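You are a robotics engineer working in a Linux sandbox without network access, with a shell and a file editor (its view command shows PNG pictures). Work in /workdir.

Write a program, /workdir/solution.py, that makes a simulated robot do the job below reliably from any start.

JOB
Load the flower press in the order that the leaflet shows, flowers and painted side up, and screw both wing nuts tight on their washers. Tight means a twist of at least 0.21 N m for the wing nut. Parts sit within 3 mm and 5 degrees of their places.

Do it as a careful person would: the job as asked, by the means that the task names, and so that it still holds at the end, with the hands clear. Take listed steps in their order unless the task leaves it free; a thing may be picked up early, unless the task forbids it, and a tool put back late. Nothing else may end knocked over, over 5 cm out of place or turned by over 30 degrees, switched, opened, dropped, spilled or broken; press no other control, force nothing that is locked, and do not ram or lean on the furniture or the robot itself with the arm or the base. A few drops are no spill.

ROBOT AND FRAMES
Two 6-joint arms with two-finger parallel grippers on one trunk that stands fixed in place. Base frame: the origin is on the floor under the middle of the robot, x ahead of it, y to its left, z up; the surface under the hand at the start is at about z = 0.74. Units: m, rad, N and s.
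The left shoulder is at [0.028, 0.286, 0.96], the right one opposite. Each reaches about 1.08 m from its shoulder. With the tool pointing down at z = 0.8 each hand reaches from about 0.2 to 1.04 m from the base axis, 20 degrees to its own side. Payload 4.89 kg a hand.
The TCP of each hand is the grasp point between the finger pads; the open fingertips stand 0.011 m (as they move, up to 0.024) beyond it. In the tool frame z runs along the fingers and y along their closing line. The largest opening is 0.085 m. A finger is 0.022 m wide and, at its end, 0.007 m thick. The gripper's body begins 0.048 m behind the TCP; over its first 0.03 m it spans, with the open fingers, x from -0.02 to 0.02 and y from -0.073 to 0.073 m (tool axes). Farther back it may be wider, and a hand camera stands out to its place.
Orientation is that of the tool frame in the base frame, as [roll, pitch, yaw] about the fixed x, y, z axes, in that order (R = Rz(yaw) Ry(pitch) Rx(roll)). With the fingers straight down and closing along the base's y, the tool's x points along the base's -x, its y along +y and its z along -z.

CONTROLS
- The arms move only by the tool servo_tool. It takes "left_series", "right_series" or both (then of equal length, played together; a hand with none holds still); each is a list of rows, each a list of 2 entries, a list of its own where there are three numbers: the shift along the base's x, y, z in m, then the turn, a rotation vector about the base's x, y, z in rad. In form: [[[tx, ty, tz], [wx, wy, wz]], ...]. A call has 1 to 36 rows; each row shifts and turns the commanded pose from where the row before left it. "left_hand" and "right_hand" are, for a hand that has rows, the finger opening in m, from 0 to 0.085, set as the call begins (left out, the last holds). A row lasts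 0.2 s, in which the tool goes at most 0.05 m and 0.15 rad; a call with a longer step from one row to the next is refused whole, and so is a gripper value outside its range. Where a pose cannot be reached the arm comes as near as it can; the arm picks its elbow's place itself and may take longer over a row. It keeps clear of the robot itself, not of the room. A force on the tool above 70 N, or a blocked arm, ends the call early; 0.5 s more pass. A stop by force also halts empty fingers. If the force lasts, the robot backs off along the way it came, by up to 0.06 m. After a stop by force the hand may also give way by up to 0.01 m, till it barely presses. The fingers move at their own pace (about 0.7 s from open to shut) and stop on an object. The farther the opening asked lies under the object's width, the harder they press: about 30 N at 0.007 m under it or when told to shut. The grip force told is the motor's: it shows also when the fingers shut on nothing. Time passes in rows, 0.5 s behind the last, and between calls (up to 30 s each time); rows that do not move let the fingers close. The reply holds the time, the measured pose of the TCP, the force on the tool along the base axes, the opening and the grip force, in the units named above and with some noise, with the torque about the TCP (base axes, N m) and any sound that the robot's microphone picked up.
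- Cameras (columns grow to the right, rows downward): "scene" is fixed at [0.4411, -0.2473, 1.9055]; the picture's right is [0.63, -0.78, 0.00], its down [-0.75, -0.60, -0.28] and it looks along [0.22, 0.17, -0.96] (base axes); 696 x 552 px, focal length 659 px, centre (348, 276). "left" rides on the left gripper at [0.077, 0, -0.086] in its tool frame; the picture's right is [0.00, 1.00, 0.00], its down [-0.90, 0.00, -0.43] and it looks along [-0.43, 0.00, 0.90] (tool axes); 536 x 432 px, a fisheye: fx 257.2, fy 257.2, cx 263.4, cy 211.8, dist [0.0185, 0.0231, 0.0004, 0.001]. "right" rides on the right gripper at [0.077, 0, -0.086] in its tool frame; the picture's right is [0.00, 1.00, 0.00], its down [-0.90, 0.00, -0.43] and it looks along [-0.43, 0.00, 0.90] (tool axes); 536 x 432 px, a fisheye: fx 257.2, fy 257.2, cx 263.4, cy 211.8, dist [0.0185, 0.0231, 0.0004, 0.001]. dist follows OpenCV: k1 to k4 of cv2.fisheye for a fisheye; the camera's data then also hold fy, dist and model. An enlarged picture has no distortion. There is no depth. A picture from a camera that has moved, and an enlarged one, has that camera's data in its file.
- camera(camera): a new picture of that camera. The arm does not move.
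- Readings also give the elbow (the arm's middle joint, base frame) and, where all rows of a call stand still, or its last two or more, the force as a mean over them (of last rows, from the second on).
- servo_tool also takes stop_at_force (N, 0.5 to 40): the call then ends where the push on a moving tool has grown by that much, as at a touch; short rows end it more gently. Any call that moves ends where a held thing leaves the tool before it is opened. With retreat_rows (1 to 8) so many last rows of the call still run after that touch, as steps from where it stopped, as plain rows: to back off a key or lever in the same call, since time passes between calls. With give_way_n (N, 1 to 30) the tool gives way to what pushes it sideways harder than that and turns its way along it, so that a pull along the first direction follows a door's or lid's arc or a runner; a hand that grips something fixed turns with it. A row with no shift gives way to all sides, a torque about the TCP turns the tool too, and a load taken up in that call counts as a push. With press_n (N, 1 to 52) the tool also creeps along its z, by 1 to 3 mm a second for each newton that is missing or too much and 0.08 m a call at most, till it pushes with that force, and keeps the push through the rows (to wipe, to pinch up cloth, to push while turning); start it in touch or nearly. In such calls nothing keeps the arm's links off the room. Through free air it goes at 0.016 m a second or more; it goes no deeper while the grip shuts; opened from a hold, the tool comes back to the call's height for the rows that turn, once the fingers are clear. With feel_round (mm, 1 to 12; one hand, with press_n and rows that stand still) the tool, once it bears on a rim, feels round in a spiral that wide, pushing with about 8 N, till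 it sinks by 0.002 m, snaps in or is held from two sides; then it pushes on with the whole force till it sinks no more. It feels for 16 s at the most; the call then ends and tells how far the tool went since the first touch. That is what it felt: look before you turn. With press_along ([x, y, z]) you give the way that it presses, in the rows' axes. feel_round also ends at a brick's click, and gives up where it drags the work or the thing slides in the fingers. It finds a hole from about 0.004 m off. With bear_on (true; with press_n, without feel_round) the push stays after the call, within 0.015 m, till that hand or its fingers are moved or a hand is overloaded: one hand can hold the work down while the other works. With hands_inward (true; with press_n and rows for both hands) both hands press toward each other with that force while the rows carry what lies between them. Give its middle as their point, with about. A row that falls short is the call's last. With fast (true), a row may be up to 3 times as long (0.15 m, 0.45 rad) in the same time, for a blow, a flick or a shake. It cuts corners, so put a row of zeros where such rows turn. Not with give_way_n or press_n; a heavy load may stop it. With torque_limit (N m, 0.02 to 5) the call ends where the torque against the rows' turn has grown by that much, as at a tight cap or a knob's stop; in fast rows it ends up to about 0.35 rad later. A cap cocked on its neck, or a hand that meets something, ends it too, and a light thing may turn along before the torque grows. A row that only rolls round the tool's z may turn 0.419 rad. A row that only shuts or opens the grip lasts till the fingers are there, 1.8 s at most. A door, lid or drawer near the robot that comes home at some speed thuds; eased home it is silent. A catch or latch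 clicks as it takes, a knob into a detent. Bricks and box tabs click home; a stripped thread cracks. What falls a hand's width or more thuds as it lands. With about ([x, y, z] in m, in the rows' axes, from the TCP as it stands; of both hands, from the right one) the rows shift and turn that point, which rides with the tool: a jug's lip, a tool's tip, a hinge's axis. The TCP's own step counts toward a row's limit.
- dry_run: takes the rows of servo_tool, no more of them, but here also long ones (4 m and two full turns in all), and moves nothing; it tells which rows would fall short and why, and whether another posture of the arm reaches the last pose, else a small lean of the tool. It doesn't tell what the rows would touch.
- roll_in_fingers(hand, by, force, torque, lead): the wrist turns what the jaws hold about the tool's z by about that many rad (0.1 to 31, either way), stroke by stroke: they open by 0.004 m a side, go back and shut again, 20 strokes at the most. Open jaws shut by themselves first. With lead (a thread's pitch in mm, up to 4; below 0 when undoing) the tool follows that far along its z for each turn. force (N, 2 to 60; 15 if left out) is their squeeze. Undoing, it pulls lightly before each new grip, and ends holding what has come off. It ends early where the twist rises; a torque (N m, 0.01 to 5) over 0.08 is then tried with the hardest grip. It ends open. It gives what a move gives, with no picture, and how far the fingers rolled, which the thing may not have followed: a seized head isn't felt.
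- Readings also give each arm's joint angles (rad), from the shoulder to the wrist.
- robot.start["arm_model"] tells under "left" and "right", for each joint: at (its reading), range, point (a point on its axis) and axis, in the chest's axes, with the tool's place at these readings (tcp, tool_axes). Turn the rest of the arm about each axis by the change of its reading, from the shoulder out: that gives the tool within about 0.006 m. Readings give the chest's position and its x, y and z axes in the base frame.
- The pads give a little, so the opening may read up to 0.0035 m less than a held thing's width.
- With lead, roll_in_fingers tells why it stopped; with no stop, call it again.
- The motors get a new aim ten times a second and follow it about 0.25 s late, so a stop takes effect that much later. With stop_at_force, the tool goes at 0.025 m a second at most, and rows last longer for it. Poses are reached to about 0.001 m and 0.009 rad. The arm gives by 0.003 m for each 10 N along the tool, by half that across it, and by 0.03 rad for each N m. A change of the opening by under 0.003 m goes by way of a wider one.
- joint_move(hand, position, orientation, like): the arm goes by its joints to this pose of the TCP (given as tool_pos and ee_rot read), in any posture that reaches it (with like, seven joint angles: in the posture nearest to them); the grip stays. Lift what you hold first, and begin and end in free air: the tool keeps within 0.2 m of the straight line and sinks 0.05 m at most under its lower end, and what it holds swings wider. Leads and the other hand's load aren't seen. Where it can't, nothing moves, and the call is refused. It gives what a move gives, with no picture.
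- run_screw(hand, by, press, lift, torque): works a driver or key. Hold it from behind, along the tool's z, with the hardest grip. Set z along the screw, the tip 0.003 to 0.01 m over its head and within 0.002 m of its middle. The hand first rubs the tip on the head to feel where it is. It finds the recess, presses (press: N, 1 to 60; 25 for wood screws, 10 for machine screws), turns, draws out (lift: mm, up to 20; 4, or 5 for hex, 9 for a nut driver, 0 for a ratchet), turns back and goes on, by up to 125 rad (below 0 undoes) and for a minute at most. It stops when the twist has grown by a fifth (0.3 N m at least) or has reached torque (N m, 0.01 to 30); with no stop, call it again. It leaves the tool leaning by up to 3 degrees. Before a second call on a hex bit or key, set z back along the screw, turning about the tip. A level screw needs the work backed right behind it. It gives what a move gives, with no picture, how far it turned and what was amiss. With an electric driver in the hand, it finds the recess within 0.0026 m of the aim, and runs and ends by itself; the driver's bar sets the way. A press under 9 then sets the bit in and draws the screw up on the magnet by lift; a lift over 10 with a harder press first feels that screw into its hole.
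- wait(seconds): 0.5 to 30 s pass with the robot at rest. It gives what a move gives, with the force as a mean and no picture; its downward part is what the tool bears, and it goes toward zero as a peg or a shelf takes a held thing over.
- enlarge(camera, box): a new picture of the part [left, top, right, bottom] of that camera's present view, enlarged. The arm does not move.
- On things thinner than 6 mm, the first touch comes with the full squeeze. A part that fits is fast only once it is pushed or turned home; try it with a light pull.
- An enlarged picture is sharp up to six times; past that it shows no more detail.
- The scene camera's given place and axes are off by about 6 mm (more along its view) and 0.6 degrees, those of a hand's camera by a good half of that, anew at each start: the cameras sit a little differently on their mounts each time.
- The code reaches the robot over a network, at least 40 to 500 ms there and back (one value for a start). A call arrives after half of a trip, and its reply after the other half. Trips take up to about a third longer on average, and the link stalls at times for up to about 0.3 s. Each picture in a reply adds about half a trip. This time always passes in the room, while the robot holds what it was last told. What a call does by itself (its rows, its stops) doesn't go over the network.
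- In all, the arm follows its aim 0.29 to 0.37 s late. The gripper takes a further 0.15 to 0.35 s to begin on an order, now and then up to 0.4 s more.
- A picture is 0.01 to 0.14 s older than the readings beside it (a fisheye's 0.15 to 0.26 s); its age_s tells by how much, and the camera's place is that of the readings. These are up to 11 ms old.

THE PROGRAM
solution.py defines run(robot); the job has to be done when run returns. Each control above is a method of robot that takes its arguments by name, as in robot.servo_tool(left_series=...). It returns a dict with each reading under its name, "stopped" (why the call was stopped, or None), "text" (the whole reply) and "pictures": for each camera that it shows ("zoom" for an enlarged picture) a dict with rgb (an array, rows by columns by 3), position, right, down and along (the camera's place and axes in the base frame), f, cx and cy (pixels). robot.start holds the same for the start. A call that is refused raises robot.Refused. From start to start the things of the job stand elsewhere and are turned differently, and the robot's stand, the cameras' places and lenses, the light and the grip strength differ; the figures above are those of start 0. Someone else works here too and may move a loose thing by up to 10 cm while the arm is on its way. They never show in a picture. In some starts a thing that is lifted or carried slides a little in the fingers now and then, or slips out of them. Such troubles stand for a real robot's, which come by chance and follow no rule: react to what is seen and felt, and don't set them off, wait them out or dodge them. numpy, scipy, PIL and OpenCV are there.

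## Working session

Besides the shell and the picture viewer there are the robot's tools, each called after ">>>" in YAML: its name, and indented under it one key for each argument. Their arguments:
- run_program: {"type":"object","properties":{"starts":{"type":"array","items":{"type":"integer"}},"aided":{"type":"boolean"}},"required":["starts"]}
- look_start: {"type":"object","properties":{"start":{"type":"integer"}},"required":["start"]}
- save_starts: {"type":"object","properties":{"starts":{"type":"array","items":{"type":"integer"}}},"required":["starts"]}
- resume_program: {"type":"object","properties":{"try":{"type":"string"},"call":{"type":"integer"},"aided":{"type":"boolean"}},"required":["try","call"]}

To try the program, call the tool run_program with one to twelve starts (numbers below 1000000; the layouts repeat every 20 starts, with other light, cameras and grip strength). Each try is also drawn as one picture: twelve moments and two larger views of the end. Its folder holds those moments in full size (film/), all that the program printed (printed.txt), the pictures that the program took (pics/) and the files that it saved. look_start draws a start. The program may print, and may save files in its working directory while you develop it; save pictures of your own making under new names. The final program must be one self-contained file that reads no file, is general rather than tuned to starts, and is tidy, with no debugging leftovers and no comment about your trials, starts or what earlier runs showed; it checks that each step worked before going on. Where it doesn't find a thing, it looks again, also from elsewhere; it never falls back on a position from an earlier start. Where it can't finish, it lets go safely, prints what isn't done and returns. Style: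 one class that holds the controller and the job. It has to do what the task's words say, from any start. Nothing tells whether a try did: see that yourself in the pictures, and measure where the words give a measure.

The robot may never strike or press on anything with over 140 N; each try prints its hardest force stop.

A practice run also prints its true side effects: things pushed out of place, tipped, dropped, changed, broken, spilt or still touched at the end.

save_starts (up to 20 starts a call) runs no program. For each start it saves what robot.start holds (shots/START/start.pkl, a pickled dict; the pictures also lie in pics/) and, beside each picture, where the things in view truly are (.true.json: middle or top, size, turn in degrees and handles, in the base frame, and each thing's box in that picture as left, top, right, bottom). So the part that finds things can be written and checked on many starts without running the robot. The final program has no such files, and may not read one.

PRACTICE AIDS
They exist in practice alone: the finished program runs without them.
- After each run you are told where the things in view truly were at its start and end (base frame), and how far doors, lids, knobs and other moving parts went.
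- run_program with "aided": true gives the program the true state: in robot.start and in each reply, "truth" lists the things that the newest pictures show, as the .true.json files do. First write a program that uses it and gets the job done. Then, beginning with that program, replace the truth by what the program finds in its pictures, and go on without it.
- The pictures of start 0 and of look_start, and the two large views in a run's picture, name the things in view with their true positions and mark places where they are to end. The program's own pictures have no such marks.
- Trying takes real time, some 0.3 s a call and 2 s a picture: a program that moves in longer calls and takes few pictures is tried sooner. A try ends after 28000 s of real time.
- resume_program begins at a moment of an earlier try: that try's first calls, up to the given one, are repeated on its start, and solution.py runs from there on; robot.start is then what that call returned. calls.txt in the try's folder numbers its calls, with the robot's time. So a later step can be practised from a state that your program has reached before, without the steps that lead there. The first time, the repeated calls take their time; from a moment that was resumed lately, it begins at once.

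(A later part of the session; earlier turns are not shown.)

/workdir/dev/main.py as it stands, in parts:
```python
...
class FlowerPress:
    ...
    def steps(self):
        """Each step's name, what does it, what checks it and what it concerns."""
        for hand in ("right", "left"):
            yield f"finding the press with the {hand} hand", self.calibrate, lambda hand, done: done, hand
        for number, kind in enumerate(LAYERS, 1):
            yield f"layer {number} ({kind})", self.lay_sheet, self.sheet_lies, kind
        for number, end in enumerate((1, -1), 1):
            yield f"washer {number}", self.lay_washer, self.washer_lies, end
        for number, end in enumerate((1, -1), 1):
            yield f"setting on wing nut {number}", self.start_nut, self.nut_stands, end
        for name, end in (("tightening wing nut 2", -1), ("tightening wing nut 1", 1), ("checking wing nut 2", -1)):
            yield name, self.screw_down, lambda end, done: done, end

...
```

>>> run_program:
  starts: [140,141,142,143,144,145,146,148,149,151,152,154]
  aided: true

```text
start 140: the program ran to its end; ended at 692 s after 397 calls; force stops 0; side effects: none; picture: runs/034_start140/film.png
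truly, at the start (base frame, m): flower press base middle [0.777, -0.057, 0.77], turned 37.0 degrees; corrugated spacer middle [0.726, 0.104, 0.764], turned -3.0 degrees; flower blotter middle [0.73, 0.182, 0.763], turned -3.0 degrees; pink blotter middle [0.719, -0.217, 0.763], turned -2.0 degrees; corrugated spacer middle [0.716, -0.295, 0.764], turned -2.0 degrees; flower blotter middle [0.71, -0.45, 0.763], turned -2.0 degrees; pink blotter middle [0.739, 0.338, 0.763], turned -3.0 degrees; corrugated spacer middle [0.735, 0.26, 0.764], turned -3.0 degrees; press top board middle [0.713, -0.373, 0.767], turned -2.0 degrees; washer middle [0.609, 0.128, 0.762], turned -93.0 degrees; washer middle [0.6, -0.229, 0.762], turned -92.0 degrees; wing nut middle [0.741, 0.455, 0.749], turned -106.0 degrees; wing nut middle [0.768, -0.567, 0.749], turned -155.0 degrees; spacer tray middle [0.692, -0.333, 0.753], turned -92.0 degrees; blotter tray middle [0.711, 0.222, 0.753], turned -93.0 degrees
truly, at the end (base frame, m): flower press base middle [0.777, -0.056, 0.77], turned 36.0 degrees; corrugated spacer middle [0.777, -0.056, 0.767], turned 36.0 degrees; flower blotter middle [0.777, -0.056, 0.762], turned 36.0 degrees; pink blotter middle [0.776, -0.055, 0.771], turned 36.0 degrees; corrugated spacer middle [0.776, -0.055, 0.774], turned 36.0 degrees; flower blotter middle [0.776, -0.055, 0.77], turned 36.0 degrees; pink blotter middle [0.777, -0.056, 0.764], turned 36.0 degrees; corrugated spacer middle [0.777, -0.056, 0.759], turned 36.0 degrees; press top board middle [0.777, -0.055, 0.781], turned 36.0 degrees; washer middle [0.72, -0.096, 0.786], turned 112.0 degrees; washer middle [0.833, -0.014, 0.786], turned -110.0 degrees; wing nut middle [0.72, -0.097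, 0.802], turned -94.0 degrees; wing nut middle [0.833, -0.014, 0.802], turned -135.0 degrees; spacer tray middle [0.692, -0.333, 0.753], turned -92.0 degrees; flower press leaflet middle [1.0, -0.016, 0.873], turned -88.0 degrees; second type tray middle [0.755, -0.3, 0.538], turned -90.0 degrees

start 141: the program ran to its end; ended at 999 s after 555 calls; force stops 0; side effects: none; picture: runs/034_start141/film.png
truly, at the start (base frame, m): flower press base middle [0.622, -0.094, 0.77], turned 161.0 degrees; corrugated spacer middle [0.655, 0.136, 0.764], turned 20.0 degrees; flower blotter middle [0.628, 0.209, 0.763], turned 20.0 degrees; pink blotter middle [0.661, -0.268, 0.763], turned -15.0 degrees; corrugated spacer middle [0.641, -0.344, 0.764], turned -15.0 degrees; flower blotter middle [0.601, -0.494, 0.763], turned -15.0 degrees; pink blotter middle [0.575, 0.356, 0.763], turned 20.0 degrees; corrugated spacer middle [0.602, 0.283, 0.764], turned 20.0 degrees; press top board middle [0.621, -0.419, 0.766], turned -15.0 degrees; washer middle [0.539, 0.112, 0.762], turned -70.0 degrees; washer middle [0.543, -0.254, 0.762], turned -105.0 degrees; wing nut middle [0.484, 0.238, 0.757], turned 89.0 degrees; wing nut middle [0.481, -0.444, 0.757], turned 147.0 degrees; spacer tray middle [0.61, -0.376, 0.753], turned -105.0 degrees; blotter tray middle [0.594, 0.239, 0.753], turned -70.0 degrees; flower press leaflet middle [0.909, -0.164, 0.873], turned -84.0 degrees
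truly, at the end (base frame, m): flower press base middle [0.622, -0.093, 0.77], turned 162.0 degrees; corrugated spacer middle [0.622, -0.093, 0.767], turned -19.0 degrees; flower blotter middle [0.621, -0.094, 0.762], turned -19.0 degrees; corrugated spacer middle [0.622, -0.093, 0.774], turned -19.0 degrees; flower blotter middle [0.621, -0.093, 0.77], turned -19.0 degrees; press top board middle [0.621, -0.094, 0.781], turned -19.0 degrees; washer middle [0.555, -0.071, 0.786], turned -58.0 degrees; washer middle [0.688, -0.115, 0.786], turned -109.0 degrees; wing nut middle [0.484, 0.238, 0.757], turned 89.0 degrees; wing nut middle [0.56, -0.342, 0.754], turned -170.0 degrees; spacer tray middle [0.611, -0.373, 0.753], turned -105.0 degrees; blotter tray middle [0.594, 0.239, 0.753], turned -70.0 degrees; flower press leaflet middle [0.909, -0.164, 0.873], turned -84.0 degrees

start 142: the program ran to its end; ended at 1104 s after 675 calls; force stops 0; side effects: none; picture: runs/034_start142/film.png
truly, at the start (base frame, m): flower press base middle [0.606, -0.099, 0.77], turned -168.0 degrees; corrugated spacer middle [0.654, 0.082, 0.764], turned -8.0 degrees; flower blotter middle [0.665, 0.159, 0.763], turned -8.0 degrees; pink blotter middle [0.674, -0.305, 0.763], turned -1.0 degrees; corrugated spacer middle [0.674, -0.383, 0.764], turned -1.0 degrees; flower blotter middle [0.672, -0.539, 0.763], turned -1.0 degrees; pink blotter middle [0.687, 0.314, 0.763], turned -8.0 degrees; corrugated spacer middle [0.676, 0.236, 0.764], turned -8.0 degrees; press top board middle [0.673, -0.461, 0.767], turned -1.0 degrees; washer middle [0.54, 0.115, 0.762], turned -98.0 degrees; washer middle [0.556, -0.32, 0.762], turned -91.0 degrees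; wing nut middle [0.456, -0.016, 0.749], turned -22.0 degrees; wing nut middle [0.739, -0.221, 0.749], turned -142.0 degrees; spacer tray middle [0.651, -0.421, 0.753], turned -91.0 degrees; blotter tray middle [0.649, 0.201, 0.753], turned -98.0 degrees; flower press leaflet middle [0.931, -0.153, 0.873], turned -97.0 degrees
truly, at the end (base frame, m): flower press base middle [0.604, -0.098, 0.77], turned -168.0 degrees; corrugated spacer middle [0.603, -0.097, 0.767], turned 12.0 degrees; flower blotter middle [0.603, -0.098, 0.762], turned 12.0 degrees; pink blotter middle [0.604, -0.098, 0.771], turned 12.0 degrees; corrugated spacer middle [0.604, -0.098, 0.774], turned 12.0 degrees; flower blotter middle [0.604, -0.098, 0.77], turned 12.0 degrees; pink blotter middle [0.604, -0.097, 0.764], turned 12.0 degrees; corrugated spacer middle [0.603, -0.097, 0.759], turned 12.0 degrees; press top board middle [0.604, -0.099, 0.781], turned 12.0 degrees; washer middle [0.536, -0.113, 0.786], turned -109.0 degrees; washer middle [0.673, -0.083, 0.786], turned -91.0 degrees; wing nut middle [0.672, -0.083, 0.802], turned -21.0 degrees; wing nut middle [0.769, -0.24, 0.746], turned 114.0 degrees; blotter tray middle [0.649, 0.201, 0.753], turned -98.0 degrees; spacer tray middle [0.651, -0.421, 0.753], turned -91.0 degrees; flower press leaflet middle [0.931, -0.153, 0.873], turned -97.0 degrees

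start 143: the program ran to its end; ended at 787 s after 394 calls; force stops 0; side effects: none; picture: runs/034_start143/film.png
truly, at the start (base frame, m): flower press base middle [0.71, -0.023, 0.77], turned 156.0 degrees; corrugated spacer middle [0.672, 0.15, 0.764], turned 7.0 degrees; flower blotter middle [0.662, 0.228, 0.763], turned 7.0 degrees; pink blotter middle [0.71, -0.253, 0.763], turned -19.0 degrees; corrugated spacer middle [0.685, -0.326, 0.764], turned -19.0 degrees; flower blotter middle [0.635, -0.474, 0.763], turned -19.0 degrees; pink blotter middle [0.643, 0.382, 0.763], turned 7.0 degrees; corrugated spacer middle [0.653, 0.305, 0.764], turned 7.0 degrees; press top board middle [0.66, -0.4, 0.767], turned -19.0 degrees; washer middle [0.553, 0.153, 0.762], turned -83.0 degrees; washer middle [0.593, -0.231, 0.762], turned -109.0 degrees; wing nut middle [0.543, -0.093, 0.749], turned -100.0 degrees; wing nut middle [0.515, 0.05, 0.749], turned -170.0 degrees; spacer tray middle [0.652, -0.356, 0.753], turned -109.0 degrees; blotter tray middle [0.636, 0.264, 0.753], turned -83.0 degrees; flower press leaflet middle [0.959, -0.136, 0.873], turned -89.0 degrees
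truly, at the end (base frame, m): flower press base middle [0.709, -0.024, 0.77], turned 157.0 degrees; corrugated spacer middle [0.708, -0.023, 0.767], turned -23.0 degrees; pink blotter middle [0.709, -0.025, 0.771], turned -23.0 degrees; corrugated spacer middle [0.709, -0.024, 0.774], turned -23.0 degrees; flower blotter middle [0.71, -0.024, 0.77], turned -23.0 degrees; pink blotter middle [0.708, -0.023, 0.764], turned -23.0 degrees; corrugated spacer middle [0.709, -0.025, 0.759], turned -23.0 degrees; press top board middle [0.709, -0.024, 0.781], turned -23.0 degrees; washer middle [0.645, 0.004, 0.786], turned -75.0 degrees; washer middle [0.774, -0.051, 0.786], turned -115.0 degrees; wing nut middle [0.645, 0.004, 0.802], turned 42.0 degrees; wing nut middle [0.773, -0.051, 0.802], turned -164.0 degrees; spacer tray middle [0.652, -0.356, 0.753], turned -109.0 degrees; flower press leaflet middle [0.959, -0.136, 0.873], turned -89.0 degrees; blotter tray middle [0.636, 0.264, 0.753], turned -83.0 degrees

start 144: the program ran to its end; ended at 1099 s after 632 calls; force stops 0; side effects: none; picture: runs/034_start144/film.png
truly, at the start (base frame, m): flower press base middle [0.658, 0.087, 0.77], turned 165.0 degrees; corrugated spacer middle [0.664, 0.235, 0.764], turned -7.0 degrees; flower blotter middle [0.674, 0.312, 0.763], turned -7.0 degrees; pink blotter middle [0.632, -0.092, 0.763], turned 17.0 degrees; corrugated spacer middle [0.655, -0.166, 0.764], turned 17.0 degrees; flower blotter middle [0.702, -0.315, 0.763], turned 17.0 degrees; pink blotter middle [0.693, 0.467, 0.763], turned -7.0 degrees; corrugated spacer middle [0.683, 0.39, 0.764], turned -7.0 degrees; press top board middle [0.679, -0.241, 0.767], turned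 17.0 degrees; washer middle [0.549, 0.266, 0.762], turned -97.0 degrees; washer middle [0.524, -0.143, 0.762], turned -73.0 degrees; wing nut middle [0.542, 0.304, 0.757], turned 143.0 degrees; wing nut middle [0.566, -0.269, 0.757], turned -37.0 degrees; spacer tray middle [0.646, -0.21, 0.753], turned -73.0 degrees; blotter tray middle [0.657, 0.354, 0.753], turned -97.0 degrees; flower press leaflet middle [0.969, 0.156, 0.873], turned -88.0 degrees
truly, at the end (base frame, m): flower press base middle [0.656, 0.084, 0.77], turned 166.0 degrees; corrugated spacer middle [0.657, 0.083, 0.767], turned -14.0 degrees; pink blotter middle [0.656, 0.084, 0.771], turned -14.0 degrees; corrugated spacer middle [0.656, 0.083, 0.774], turned -14.0 degrees; flower blotter middle [0.656, 0.084, 0.77], turned -14.0 degrees; pink blotter middle [0.657, 0.084, 0.764], turned -14.0 degrees; corrugated spacer middle [0.656, 0.083, 0.759], turned -14.0 degrees; press top board middle [0.656, 0.083, 0.781], turned -14.0 degrees; washer middle [0.674, 0.143, 0.741], turned 107.0 degrees; washer middle [0.524, -0.142, 0.762], turned -73.0 degrees; wing nut middle [0.724, 0.067, 0.802], turned 144.0 degrees; wing nut middle [0.588, 0.101, 0.802], turned 37.0 degrees; spacer tray middle [0.645, -0.209, 0.753], turned -73.0 degrees; blotter tray middle [0.657, 0.354, 0.753], turned -97.0 degrees; flower press leaflet middle [0.969, 0.156, 0.873], turned -88.0 degrees

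start 145: the program ran to its end; ended at 986 s after 599 calls; force stops 0; side effects: press nut a on the floor; picture: runs/034_start145/film.png
truly, at the start (base frame, m): flower press base middle [0.575, -0.084, 0.77], turned -174.0 degrees; corrugated spacer middle [0.627, 0.167, 0.764], turned -3.0 degrees; flower blotter middle [0.632, 0.245, 0.763], turned -3.0 degrees; pink blotter middle [0.655, -0.244, 0.763], turned -10.0 degrees; corrugated spacer middle [0.641, -0.321, 0.764], turned -10.0 degrees; flower blotter middle [0.614, -0.475, 0.763], turned -10.0 degrees; pink blotter middle [0.641, 0.401, 0.763], turned -3.0 degrees; corrugated spacer middle [0.636, 0.323, 0.764], turned -3.0 degrees; press top board middle [0.627, -0.398, 0.767], turned -10.0 degrees; washer middle [0.51, 0.191, 0.762], turned -93.0 degrees; washer middle [0.536, -0.24, 0.762], turned -100.0 degrees; wing nut middle [0.424, 0.202, 0.749], turned 117.0 degrees; wing nut middle [0.424, -0.277, 0.749], turned 111.0 degrees; spacer tray middle [0.613, -0.356, 0.753], turned -100.0 degrees; blotter tray middle [0.612, 0.285, 0.753], turned -93.0 degrees
truly, at the end (base frame, m): flower press base middle [0.578, -0.085, 0.77], turned -173.0 degrees; corrugated spacer middle [0.577, -0.085, 0.767], turned 7.0 degrees; flower blotter middle [0.577, -0.085, 0.762], turned 7.0 degrees; pink blotter middle [0.578, -0.085, 0.771], turned 7.0 degrees; corrugated spacer middle [0.578, -0.085, 0.774], turned 7.0 degrees; flower blotter middle [0.577, -0.085, 0.77], turned 7.0 degrees; pink blotter middle [0.577, -0.085, 0.764], turned 7.0 degrees; corrugated spacer middle [0.578, -0.085, 0.759], turned 7.0 degrees; press top board middle [0.578, -0.086, 0.781],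 turned 7.0 degrees; washer middle [0.509, -0.094, 0.786], turned -97.0 degrees; washer middle [0.647, -0.076, 0.786], turned -108.0 degrees; wing nut middle [0.343, -0.162, 0.006], turned 73.0 degrees; wing nut middle [0.647, -0.076, 0.802], turned 111.0 degrees; blotter tray middle [0.612, 0.285, 0.753], turned -93.0 degrees; spacer tray middle [0.613, -0.356, 0.753], turned -100.0 degrees; flower press leaflet middle [0.909, 0.028, 0.873], turned -95.0 degrees

start 146: the program ran to its end; ended at 1139 s after 675 calls; force stops 0; side effects: none; picture: runs/034_start146/film.png
truly, at the start (base frame, m): flower press base middle [0.761, -0.079, 0.77], turned 165.0 degrees; corrugated spacer middle [0.741, 0.128, 0.764], turned 9.0 degrees; flower blotter middle [0.729, 0.205, 0.763], turned 9.0 degrees; pink blotter middle [0.749, -0.263, 0.763], turned -6.0 degrees; corrugated spacer middle [0.741, -0.34, 0.764], turned -6.0 degrees; flower blotter middle [0.726, -0.496, 0.763], turned -6.0 degrees; pink blotter middle [0.704, 0.359, 0.763], turned 9.0 degrees; corrugated spacer middle [0.716, 0.282, 0.764], turned 9.0 degrees; press top board middle [0.734, -0.418, 0.767], turned -6.0 degrees; washer middle [0.622, 0.126, 0.762], turned -81.0 degrees; washer middle [0.63, -0.268, 0.762], turned -96.0 degrees; wing nut middle [0.563, -0.009, 0.749], turned 157.0 degrees; wing nut middle [0.564, -0.141, 0.749], turned -29.0 degrees; spacer tray middle [0.716, -0.377, 0.753], turned -96.0 degrees; blotter tray middle [0.701, 0.24, 0.753], turned -81.0 degrees; flower press leaflet middle [1.001, -0.016, 0.873], turned -97.0 degrees
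truly, at the end (base frame, m): flower press base middle [0.754, -0.083, 0.77], turned 167.0 degrees; corrugated spacer middle [0.754, -0.083, 0.767], turned -13.0 degrees; flower blotter middle [0.755, -0.083, 0.762], turned -13.0 degrees; pink blotter middle [0.755, -0.083, 0.771], turned -13.0 degrees; corrugated spacer middle [0.755, -0.083, 0.774], turned -13.0 degrees; flower blotter middle [0.754, -0.082, 0.77], turned -13.0 degrees; pink blotter middle [0.754, -0.082, 0.764], turned -13.0 degrees; corrugated spacer middle [0.755, -0.083, 0.759], turned -13.0 degrees; press top board middle [0.755, -0.083, 0.781], turned -13.0 degrees; washer middle [0.622, 0.126, 0.762], turned -81.0 degrees; washer middle [0.719, -0.187, 0.741], turned -112.0 degrees; wing nut middle [0.686, -0.067, 0.802], turned 44.0 degrees; wing nut middle [0.823, -0.099, 0.802], turned 45.0 degrees; spacer tray middle [0.716, -0.377, 0.753], turned -96.0 degrees; flower press leaflet middle [1.001, -0.016, 0.873], turned -97.0 degrees; blotter tray middle [0.701, 0.24, 0.753], turned -81.0 degrees

start 148: the program ran to its end; ended at 737 s after 426 calls; force stops 0; side effects: none; picture: runs/034_start148/film.png
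truly, at the start (base frame, m): flower press base middle [0.763, 0.028, 0.77], turned -71.0 degrees; corrugated spacer middle [0.734, 0.211, 0.764], turned -5.0 degrees; flower blotter middle [0.741, 0.289, 0.763], turned -5.0 degrees; pink blotter middle [0.709, -0.14, 0.763], turned 2.0 degrees; corrugated spacer middle [0.711, -0.218, 0.764], turned 2.0 degrees; flower blotter middle [0.715, -0.374, 0.763], turned 2.0 degrees; pink blotter middle [0.754, 0.444, 0.763], turned -5.0 degrees; corrugated spacer middle [0.747, 0.367, 0.764], turned -5.0 degrees; press top board middle [0.713, -0.296, 0.766], turned 2.0 degrees; washer middle [0.618, 0.238, 0.762], turned -95.0 degrees; washer middle [0.591, -0.16, 0.762], turned -88.0 degrees; wing nut middle [0.655, -0.055, 0.749], turned -156.0 degrees; wing nut middle [0.552, -0.204, 0.749], turned 60.0 degrees; blotter tray middle [0.722, 0.329, 0.753], turned -95.0 degrees; spacer tray middle [0.69, -0.257, 0.753], turned -88.0 degrees
truly, at the end (base frame, m): flower press base middle [0.763, 0.029, 0.77], turned -72.0 degrees; corrugated spacer middle [0.763, 0.028, 0.767], turned -72.0 degrees; flower blotter middle [0.763, 0.029, 0.762], turned -72.0 degrees; pink blotter middle [0.763, 0.028, 0.771], turned -72.0 degrees; corrugated spacer middle [0.763, 0.029, 0.774], turned -72.0 degrees; flower blotter middle [0.763, 0.028, 0.77], turned -72.0 degrees; pink blotter middle [0.763, 0.029, 0.764], turned -72.0 degrees; corrugated spacer middle [0.763, 0.029, 0.759], turned -72.0 degrees; press top board middle [0.763, 0.029, 0.781], turned -72.0 degrees; washer middle [0.741, 0.095, 0.786], turned -104.0 degrees; washer middle [0.784, -0.038, 0.786], turned -82.0 degrees; wing nut middle [0.741, 0.095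, 0.802], turned 139.0 degrees; wing nut middle [0.785, -0.038, 0.802], turned 66.0 degrees; flower press leaflet middle [1.026, 0.074, 0.873], turned -90.0 degrees; blotter tray middle [0.722, 0.329, 0.753], turned -95.0 degrees; spacer tray middle [0.69, -0.257, 0.753], turned -88.0 degrees

start 149: the program ran to its end; ended at 1172 s after 678 calls; force stops 0; side effects: none; picture: runs/034_start149/film.png
truly, at the start (base frame, m): flower press base middle [0.622, -0.058, 0.77], turned -171.0 degrees; corrugated spacer middle [0.607, 0.086, 0.764], turned -7.0 degrees; flower blotter middle [0.616, 0.163, 0.763], turned -7.0 degrees; pink blotter middle [0.601, -0.263, 0.763], turned 12.0 degrees; corrugated spacer middle [0.618, -0.339, 0.764], turned 12.0 degrees; flower blotter middle [0.651, -0.491, 0.763], turned 12.0 degrees; pink blotter middle [0.633, 0.318, 0.763], turned -7.0 degrees; corrugated spacer middle [0.624, 0.24, 0.764], turned -7.0 degrees; press top board middle [0.635, -0.415, 0.767], turned 12.0 degrees; washer middle [0.491, 0.116, 0.762], turned -97.0 degrees; washer middle [0.49, -0.305, 0.762], turned -78.0 degrees; wing nut middle [0.708, 0.406, 0.749], turned 23.0 degrees; wing nut middle [0.681, -0.152, 0.749], turned -168.0 degrees; blotter tray middle [0.598, 0.204, 0.753], turned -97.0 degrees; spacer tray middle [0.605, -0.382, 0.753], turned -78.0 degrees; flower press leaflet middle [0.891, 0.019, 0.873], turned -87.0 degrees
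truly, at the end (base frame, m): flower press base middle [0.623, -0.058, 0.77], turned -172.0 degrees; corrugated spacer middle [0.623, -0.059, 0.767], turned 9.0 degrees; flower blotter middle [0.623, -0.058, 0.762], turned 8.0 degrees; pink blotter middle [0.623, -0.058, 0.771], turned 9.0 degrees; corrugated spacer middle [0.623, -0.058, 0.774], turned 9.0 degrees; flower blotter middle [0.623, -0.059, 0.77], turned 8.0 degrees; pink blotter middle [0.623, -0.058, 0.764], turned 9.0 degrees; corrugated spacer middle [0.623, -0.058, 0.759], turned 8.0 degrees; press top board middle [0.623, -0.058, 0.781], turned 8.0 degrees; washer middle [0.491, 0.116, 0.762], turned -97.0 degrees; washer middle [0.546, -0.253, 0.749], turned 156.0 degrees; wing nut middle [0.602, 0.266, 0.755], turned -11.0 degrees; wing nut middle [0.692, -0.048, 0.802], turned -168.0 degrees; blotter tray middle [0.598, 0.204, 0.753], turned -97.0 degrees; spacer tray middle [0.605, -0.382, 0.753], turned -78.0 degrees; flower press leaflet middle [0.891, 0.019, 0.873], turned -87.0 degrees

start 151: the program ran to its end; ended at 691 s after 372 calls; force stops 0; side effects: none; picture: runs/034_start151/film.png
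truly, at the start (base frame, m): flower press base middle [0.43, -0.117, 0.77], turned -79.0 degrees; corrugated spacer middle [0.61, 0.07, 0.764], turned 10.0 degrees; flower blotter middle [0.597, 0.147, 0.763], turned 10.0 degrees; pink blotter middle [0.549, -0.345, 0.763], turned 13.0 degrees; corrugated spacer middle [0.566, -0.421, 0.764], turned 13.0 degrees; flower blotter middle [0.601, -0.573, 0.763], turned 13.0 degrees; pink blotter middle [0.571, 0.301, 0.763], turned 10.0 degrees; corrugated spacer middle [0.584, 0.224, 0.764], turned 10.0 degrees; press top board middle [0.584, -0.497, 0.767], turned 13.0 degrees; washer middle [0.491, 0.067, 0.762], turned -80.0 degrees; washer middle [0.438, -0.388, 0.762], turned -77.0 degrees; wing nut middle [0.658, -0.163, 0.749], turned 38.0 degrees; wing nut middle [0.632, -0.227, 0.749], turned -63.0 degrees; blotter tray middle [0.569, 0.182, 0.753], turned -80.0 degrees; spacer tray middle [0.554, -0.464, 0.753], turned -77.0 degrees; flower press leaflet middle [0.847, -0.191, 0.873], turned -90.0 degrees
truly, at the end (base frame, m): flower press base middle [0.43, -0.116, 0.77], turned -79.0 degrees; corrugated spacer middle [0.43, -0.116, 0.767], turned -79.0 degrees; flower blotter middle [0.43, -0.116, 0.762], turned -79.0 degrees; pink blotter middle [0.43, -0.115, 0.771], turned -78.0 degrees; corrugated spacer middle [0.429, -0.116, 0.774], turned -78.0 degrees; flower blotter middle [0.43, -0.116, 0.77], turned -78.0 degrees; pink blotter middle [0.429, -0.116, 0.764], turned -78.0 degrees; corrugated spacer middle [0.43, -0.116, 0.759], turned -79.0 degrees; press top board middle [0.43, -0.116, 0.781], turned -79.0 degrees; washer middle [0.443, -0.185, 0.786], turned -69.0 degrees; washer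 middle [0.416, -0.047, 0.786], turned -62.0 degrees; wing nut middle [0.416, -0.048, 0.802], turned 2.0 degrees; wing nut middle [0.444, -0.185, 0.802], turned -64.0 degrees; blotter tray middle [0.569, 0.182, 0.753], turned -80.0 degrees; flower press leaflet middle [0.897, -0.203, 0.873], turned -78.0 degrees; spacer tray middle [0.554, -0.464, 0.753], turned -77.0 degrees

start 152: the program ran to its end; ended at 770 s after 487 calls; force stops 0; side effects: none; picture: runs/034_start152/film.png
truly, at the start (base frame, m): flower press base middle [0.749, 0.054, 0.77], turned 37.0 degrees; corrugated spacer middle [0.794, 0.249, 0.764], turned 7.0 degrees; flower blotter middle [0.784, 0.327, 0.763], turned 7.0 degrees; pink blotter middle [0.755, -0.151, 0.763], turned 13.0 degrees; corrugated spacer middle [0.772, -0.227, 0.764], turned 13.0 degrees; flower blotter middle [0.807, -0.379, 0.763], turned 13.0 degrees; pink blotter middle [0.765, 0.481, 0.763], turned 7.0 degrees; corrugated spacer middle [0.775, 0.404, 0.764], turned 7.0 degrees; press top board middle [0.79, -0.303, 0.767], turned 13.0 degrees; washer middle [0.675, 0.252, 0.762], turned -83.0 degrees; washer middle [0.644, -0.194, 0.762], turned -77.0 degrees; wing nut middle [0.581, 0.002, 0.749], turned -29.0 degrees; wing nut middle [0.612, 0.136, 0.749], turned 74.0 degrees; spacer tray middle [0.76, -0.27, 0.753], turned -77.0 degrees; blotter tray middle [0.758, 0.363, 0.753], turned -83.0 degrees
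truly, at the end (base frame, m): flower press base middle [0.748, 0.053, 0.77], turned 37.0 degrees; corrugated spacer middle [0.748, 0.053, 0.767], turned 37.0 degrees; flower blotter middle [0.748, 0.053, 0.762], turned 37.0 degrees; pink blotter middle [0.748, 0.054, 0.771], turned 38.0 degrees; corrugated spacer middle [0.749, 0.054, 0.774], turned 37.0 degrees; flower blotter middle [0.748, 0.053, 0.77], turned 38.0 degrees; pink blotter middle [0.748, 0.053, 0.764], turned 37.0 degrees; corrugated spacer middle [0.748, 0.053, 0.759], turned 38.0 degrees; press top board middle [0.748, 0.052, 0.781], turned 37.0 degrees; washer middle [0.804, 0.096, 0.786], turned -62.0 degrees; washer middle [0.693, 0.01, 0.786], turned -75.0 degrees; wing nut middle [0.631, 0.038, 0.746], turned -27.0 degrees; wing nut middle [0.804, 0.096, 0.802], turned 76.0 degrees; spacer tray middle [0.76, -0.27, 0.753], turned -77.0 degrees; star ornament middle [0.713, -0.13, 0.55], turned -90.0 degrees; flower press leaflet middle [1.078, -0.011, 0.873], turned -87.0 degrees

start 154: the program ran to its end; ended at 934 s after 586 calls; force stops 0; side effects: none; picture: runs/034_start154/film.png
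truly, at the start (base frame, m): flower press base middle [0.635, -0.116, 0.77], turned -11.0 degrees; corrugated spacer middle [0.705, 0.112, 0.764], turned 19.0 degrees; flower blotter middle [0.68, 0.185, 0.763], turned 19.0 degrees; pink blotter middle [0.713, -0.318, 0.763], turned -7.0 degrees; corrugated spacer middle [0.703, -0.396, 0.764], turned -7.0 degrees; flower blotter middle [0.685, -0.551, 0.763], turned -7.0 degrees; pink blotter middle [0.63, 0.333, 0.763], turned 19.0 degrees; corrugated spacer middle [0.655, 0.259, 0.764], turned 19.0 degrees; press top board middle [0.694, -0.473, 0.767], turned -7.0 degrees; washer middle [0.588, 0.09, 0.762], turned -71.0 degrees; washer middle [0.593, -0.321, 0.762], turned -97.0 degrees; wing nut middle [0.489, -0.09, 0.749], turned 40.0 degrees; wing nut middle [0.573, -0.211, 0.749], turned 41.0 degrees; blotter tray middle [0.647, 0.215, 0.753], turned -71.0 degrees; spacer tray middle [0.677, -0.432, 0.753], turned -97.0 degrees
truly, at the end (base frame, m): flower press base middle [0.633, -0.116, 0.77], turned -11.0 degrees; corrugated spacer middle [0.634, -0.116, 0.774], turned -11.0 degrees; flower blotter middle [0.633, -0.116, 0.762], turned -11.0 degrees; pink blotter middle [0.634, -0.116, 0.764], turned -11.0 degrees; corrugated spacer middle [0.633, -0.116, 0.767], turned -11.0 degrees; flower blotter middle [0.633, -0.116, 0.77], turned -11.0 degrees; pink blotter middle [0.634, -0.116, 0.771], turned -11.0 degrees; corrugated spacer middle [0.633, -0.116, 0.759], turned -11.0 degrees; press top board middle [0.633, -0.115, 0.781], turned -11.0 degrees; washer middle [0.588, 0.09, 0.762], turned -71.0 degrees; washer middle [0.667, -0.256, 0.741], turned 83.0 degrees; wing nut middle [0.564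, -0.103, 0.802], turned 36.0 degrees; wing nut middle [0.702, -0.13, 0.802], turned 42.0 degrees; spacer tray middle [0.676, -0.433, 0.753], turned -97.0 degrees; blotter tray middle [0.647, 0.215, 0.753], turned -71.0 degrees; flower press leaflet middle [0.972, -0.059, 0.873], turned -87.0 degrees
```

```bash
cd /workdir; for d in runs/034_*; do echo "${d#runs/034_start}: $(grep RESULT $d/log.txt | sed 's/.*RESULT //; s/setting on wing //' | tr '\n' ';')"; done
```

```text
140: washer 1 plain OK 1 42;washer 2 dropped OK 2 100;nut 1 dropped OK 2 101;nut 2 dropped OK 2 100;
141: washer 1 plain OK 1 45;washer 2 dropped OK 2 96;nut 1 dropped FAIL 12 267;nut 2 dropped FAIL 12 249;
142: washer 1 plain OK 1 39;washer 2 plain OK 1 53;nut 1 dropped OK 2 105;nut 2 dropped FAIL 12 560;
143: washer 1 plain OK 1 56;washer 2 plain OK 1 52;nut 1 dropped OK 2 110;nut 2 dropped OK 2 157;
144: washer 1 dropped FAIL 12 254;washer 2 dropped FAIL 12 246;nut 1 plain OK 1 58;nut 2 dropped OK 2 146;
145: washer 1 plain OK 1 41;washer 2 plain OK 1 49;nut 1 plain OK 1 77;nut 2 dropped FAIL 12 480;
146: washer 1 dropped FAIL 12 272;washer 2 plain FAIL 12 287;nut 1 dropped OK 2 122;nut 2 dropped OK 2 135;
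148: washer 1 dropped OK 2 71;washer 2 plain OK 1 56;nut 1 dropped OK 3 137;nut 2 dropped OK 2 124;
149: washer 1 dropped FAIL 12 260;washer 2 dropped FAIL 12 262;nut 1 dropped OK 2 77;nut 2 dropped FAIL 12 238;
151: washer 1 plain OK 1 52;washer 2 plain OK 1 78;nut 1 plain OK 1 48;nut 2 dropped OK 2 149;
152: washer 1 plain OK 1 47;washer 2 dropped OK 2 74;nut 1 dropped OK 2 87;nut 2 dropped FAIL 12 236;
154: washer 1 dropped FAIL 12 248;washer 2 dropped FAIL 12 254;nut 1 plain OK 1 41;nut 2 dropped OK 2 77;
```

```bash
cd /workdir; wc dev/main.py; cat dev/build.sh
```

```text
 1366  8284 67833 dev/main.py
#!/bin/bash
set -e; cd /workdir/dev; cat main.py hooks.py "$@" > ../solution.py; python3 -m py_compile ../solution.py; date
```

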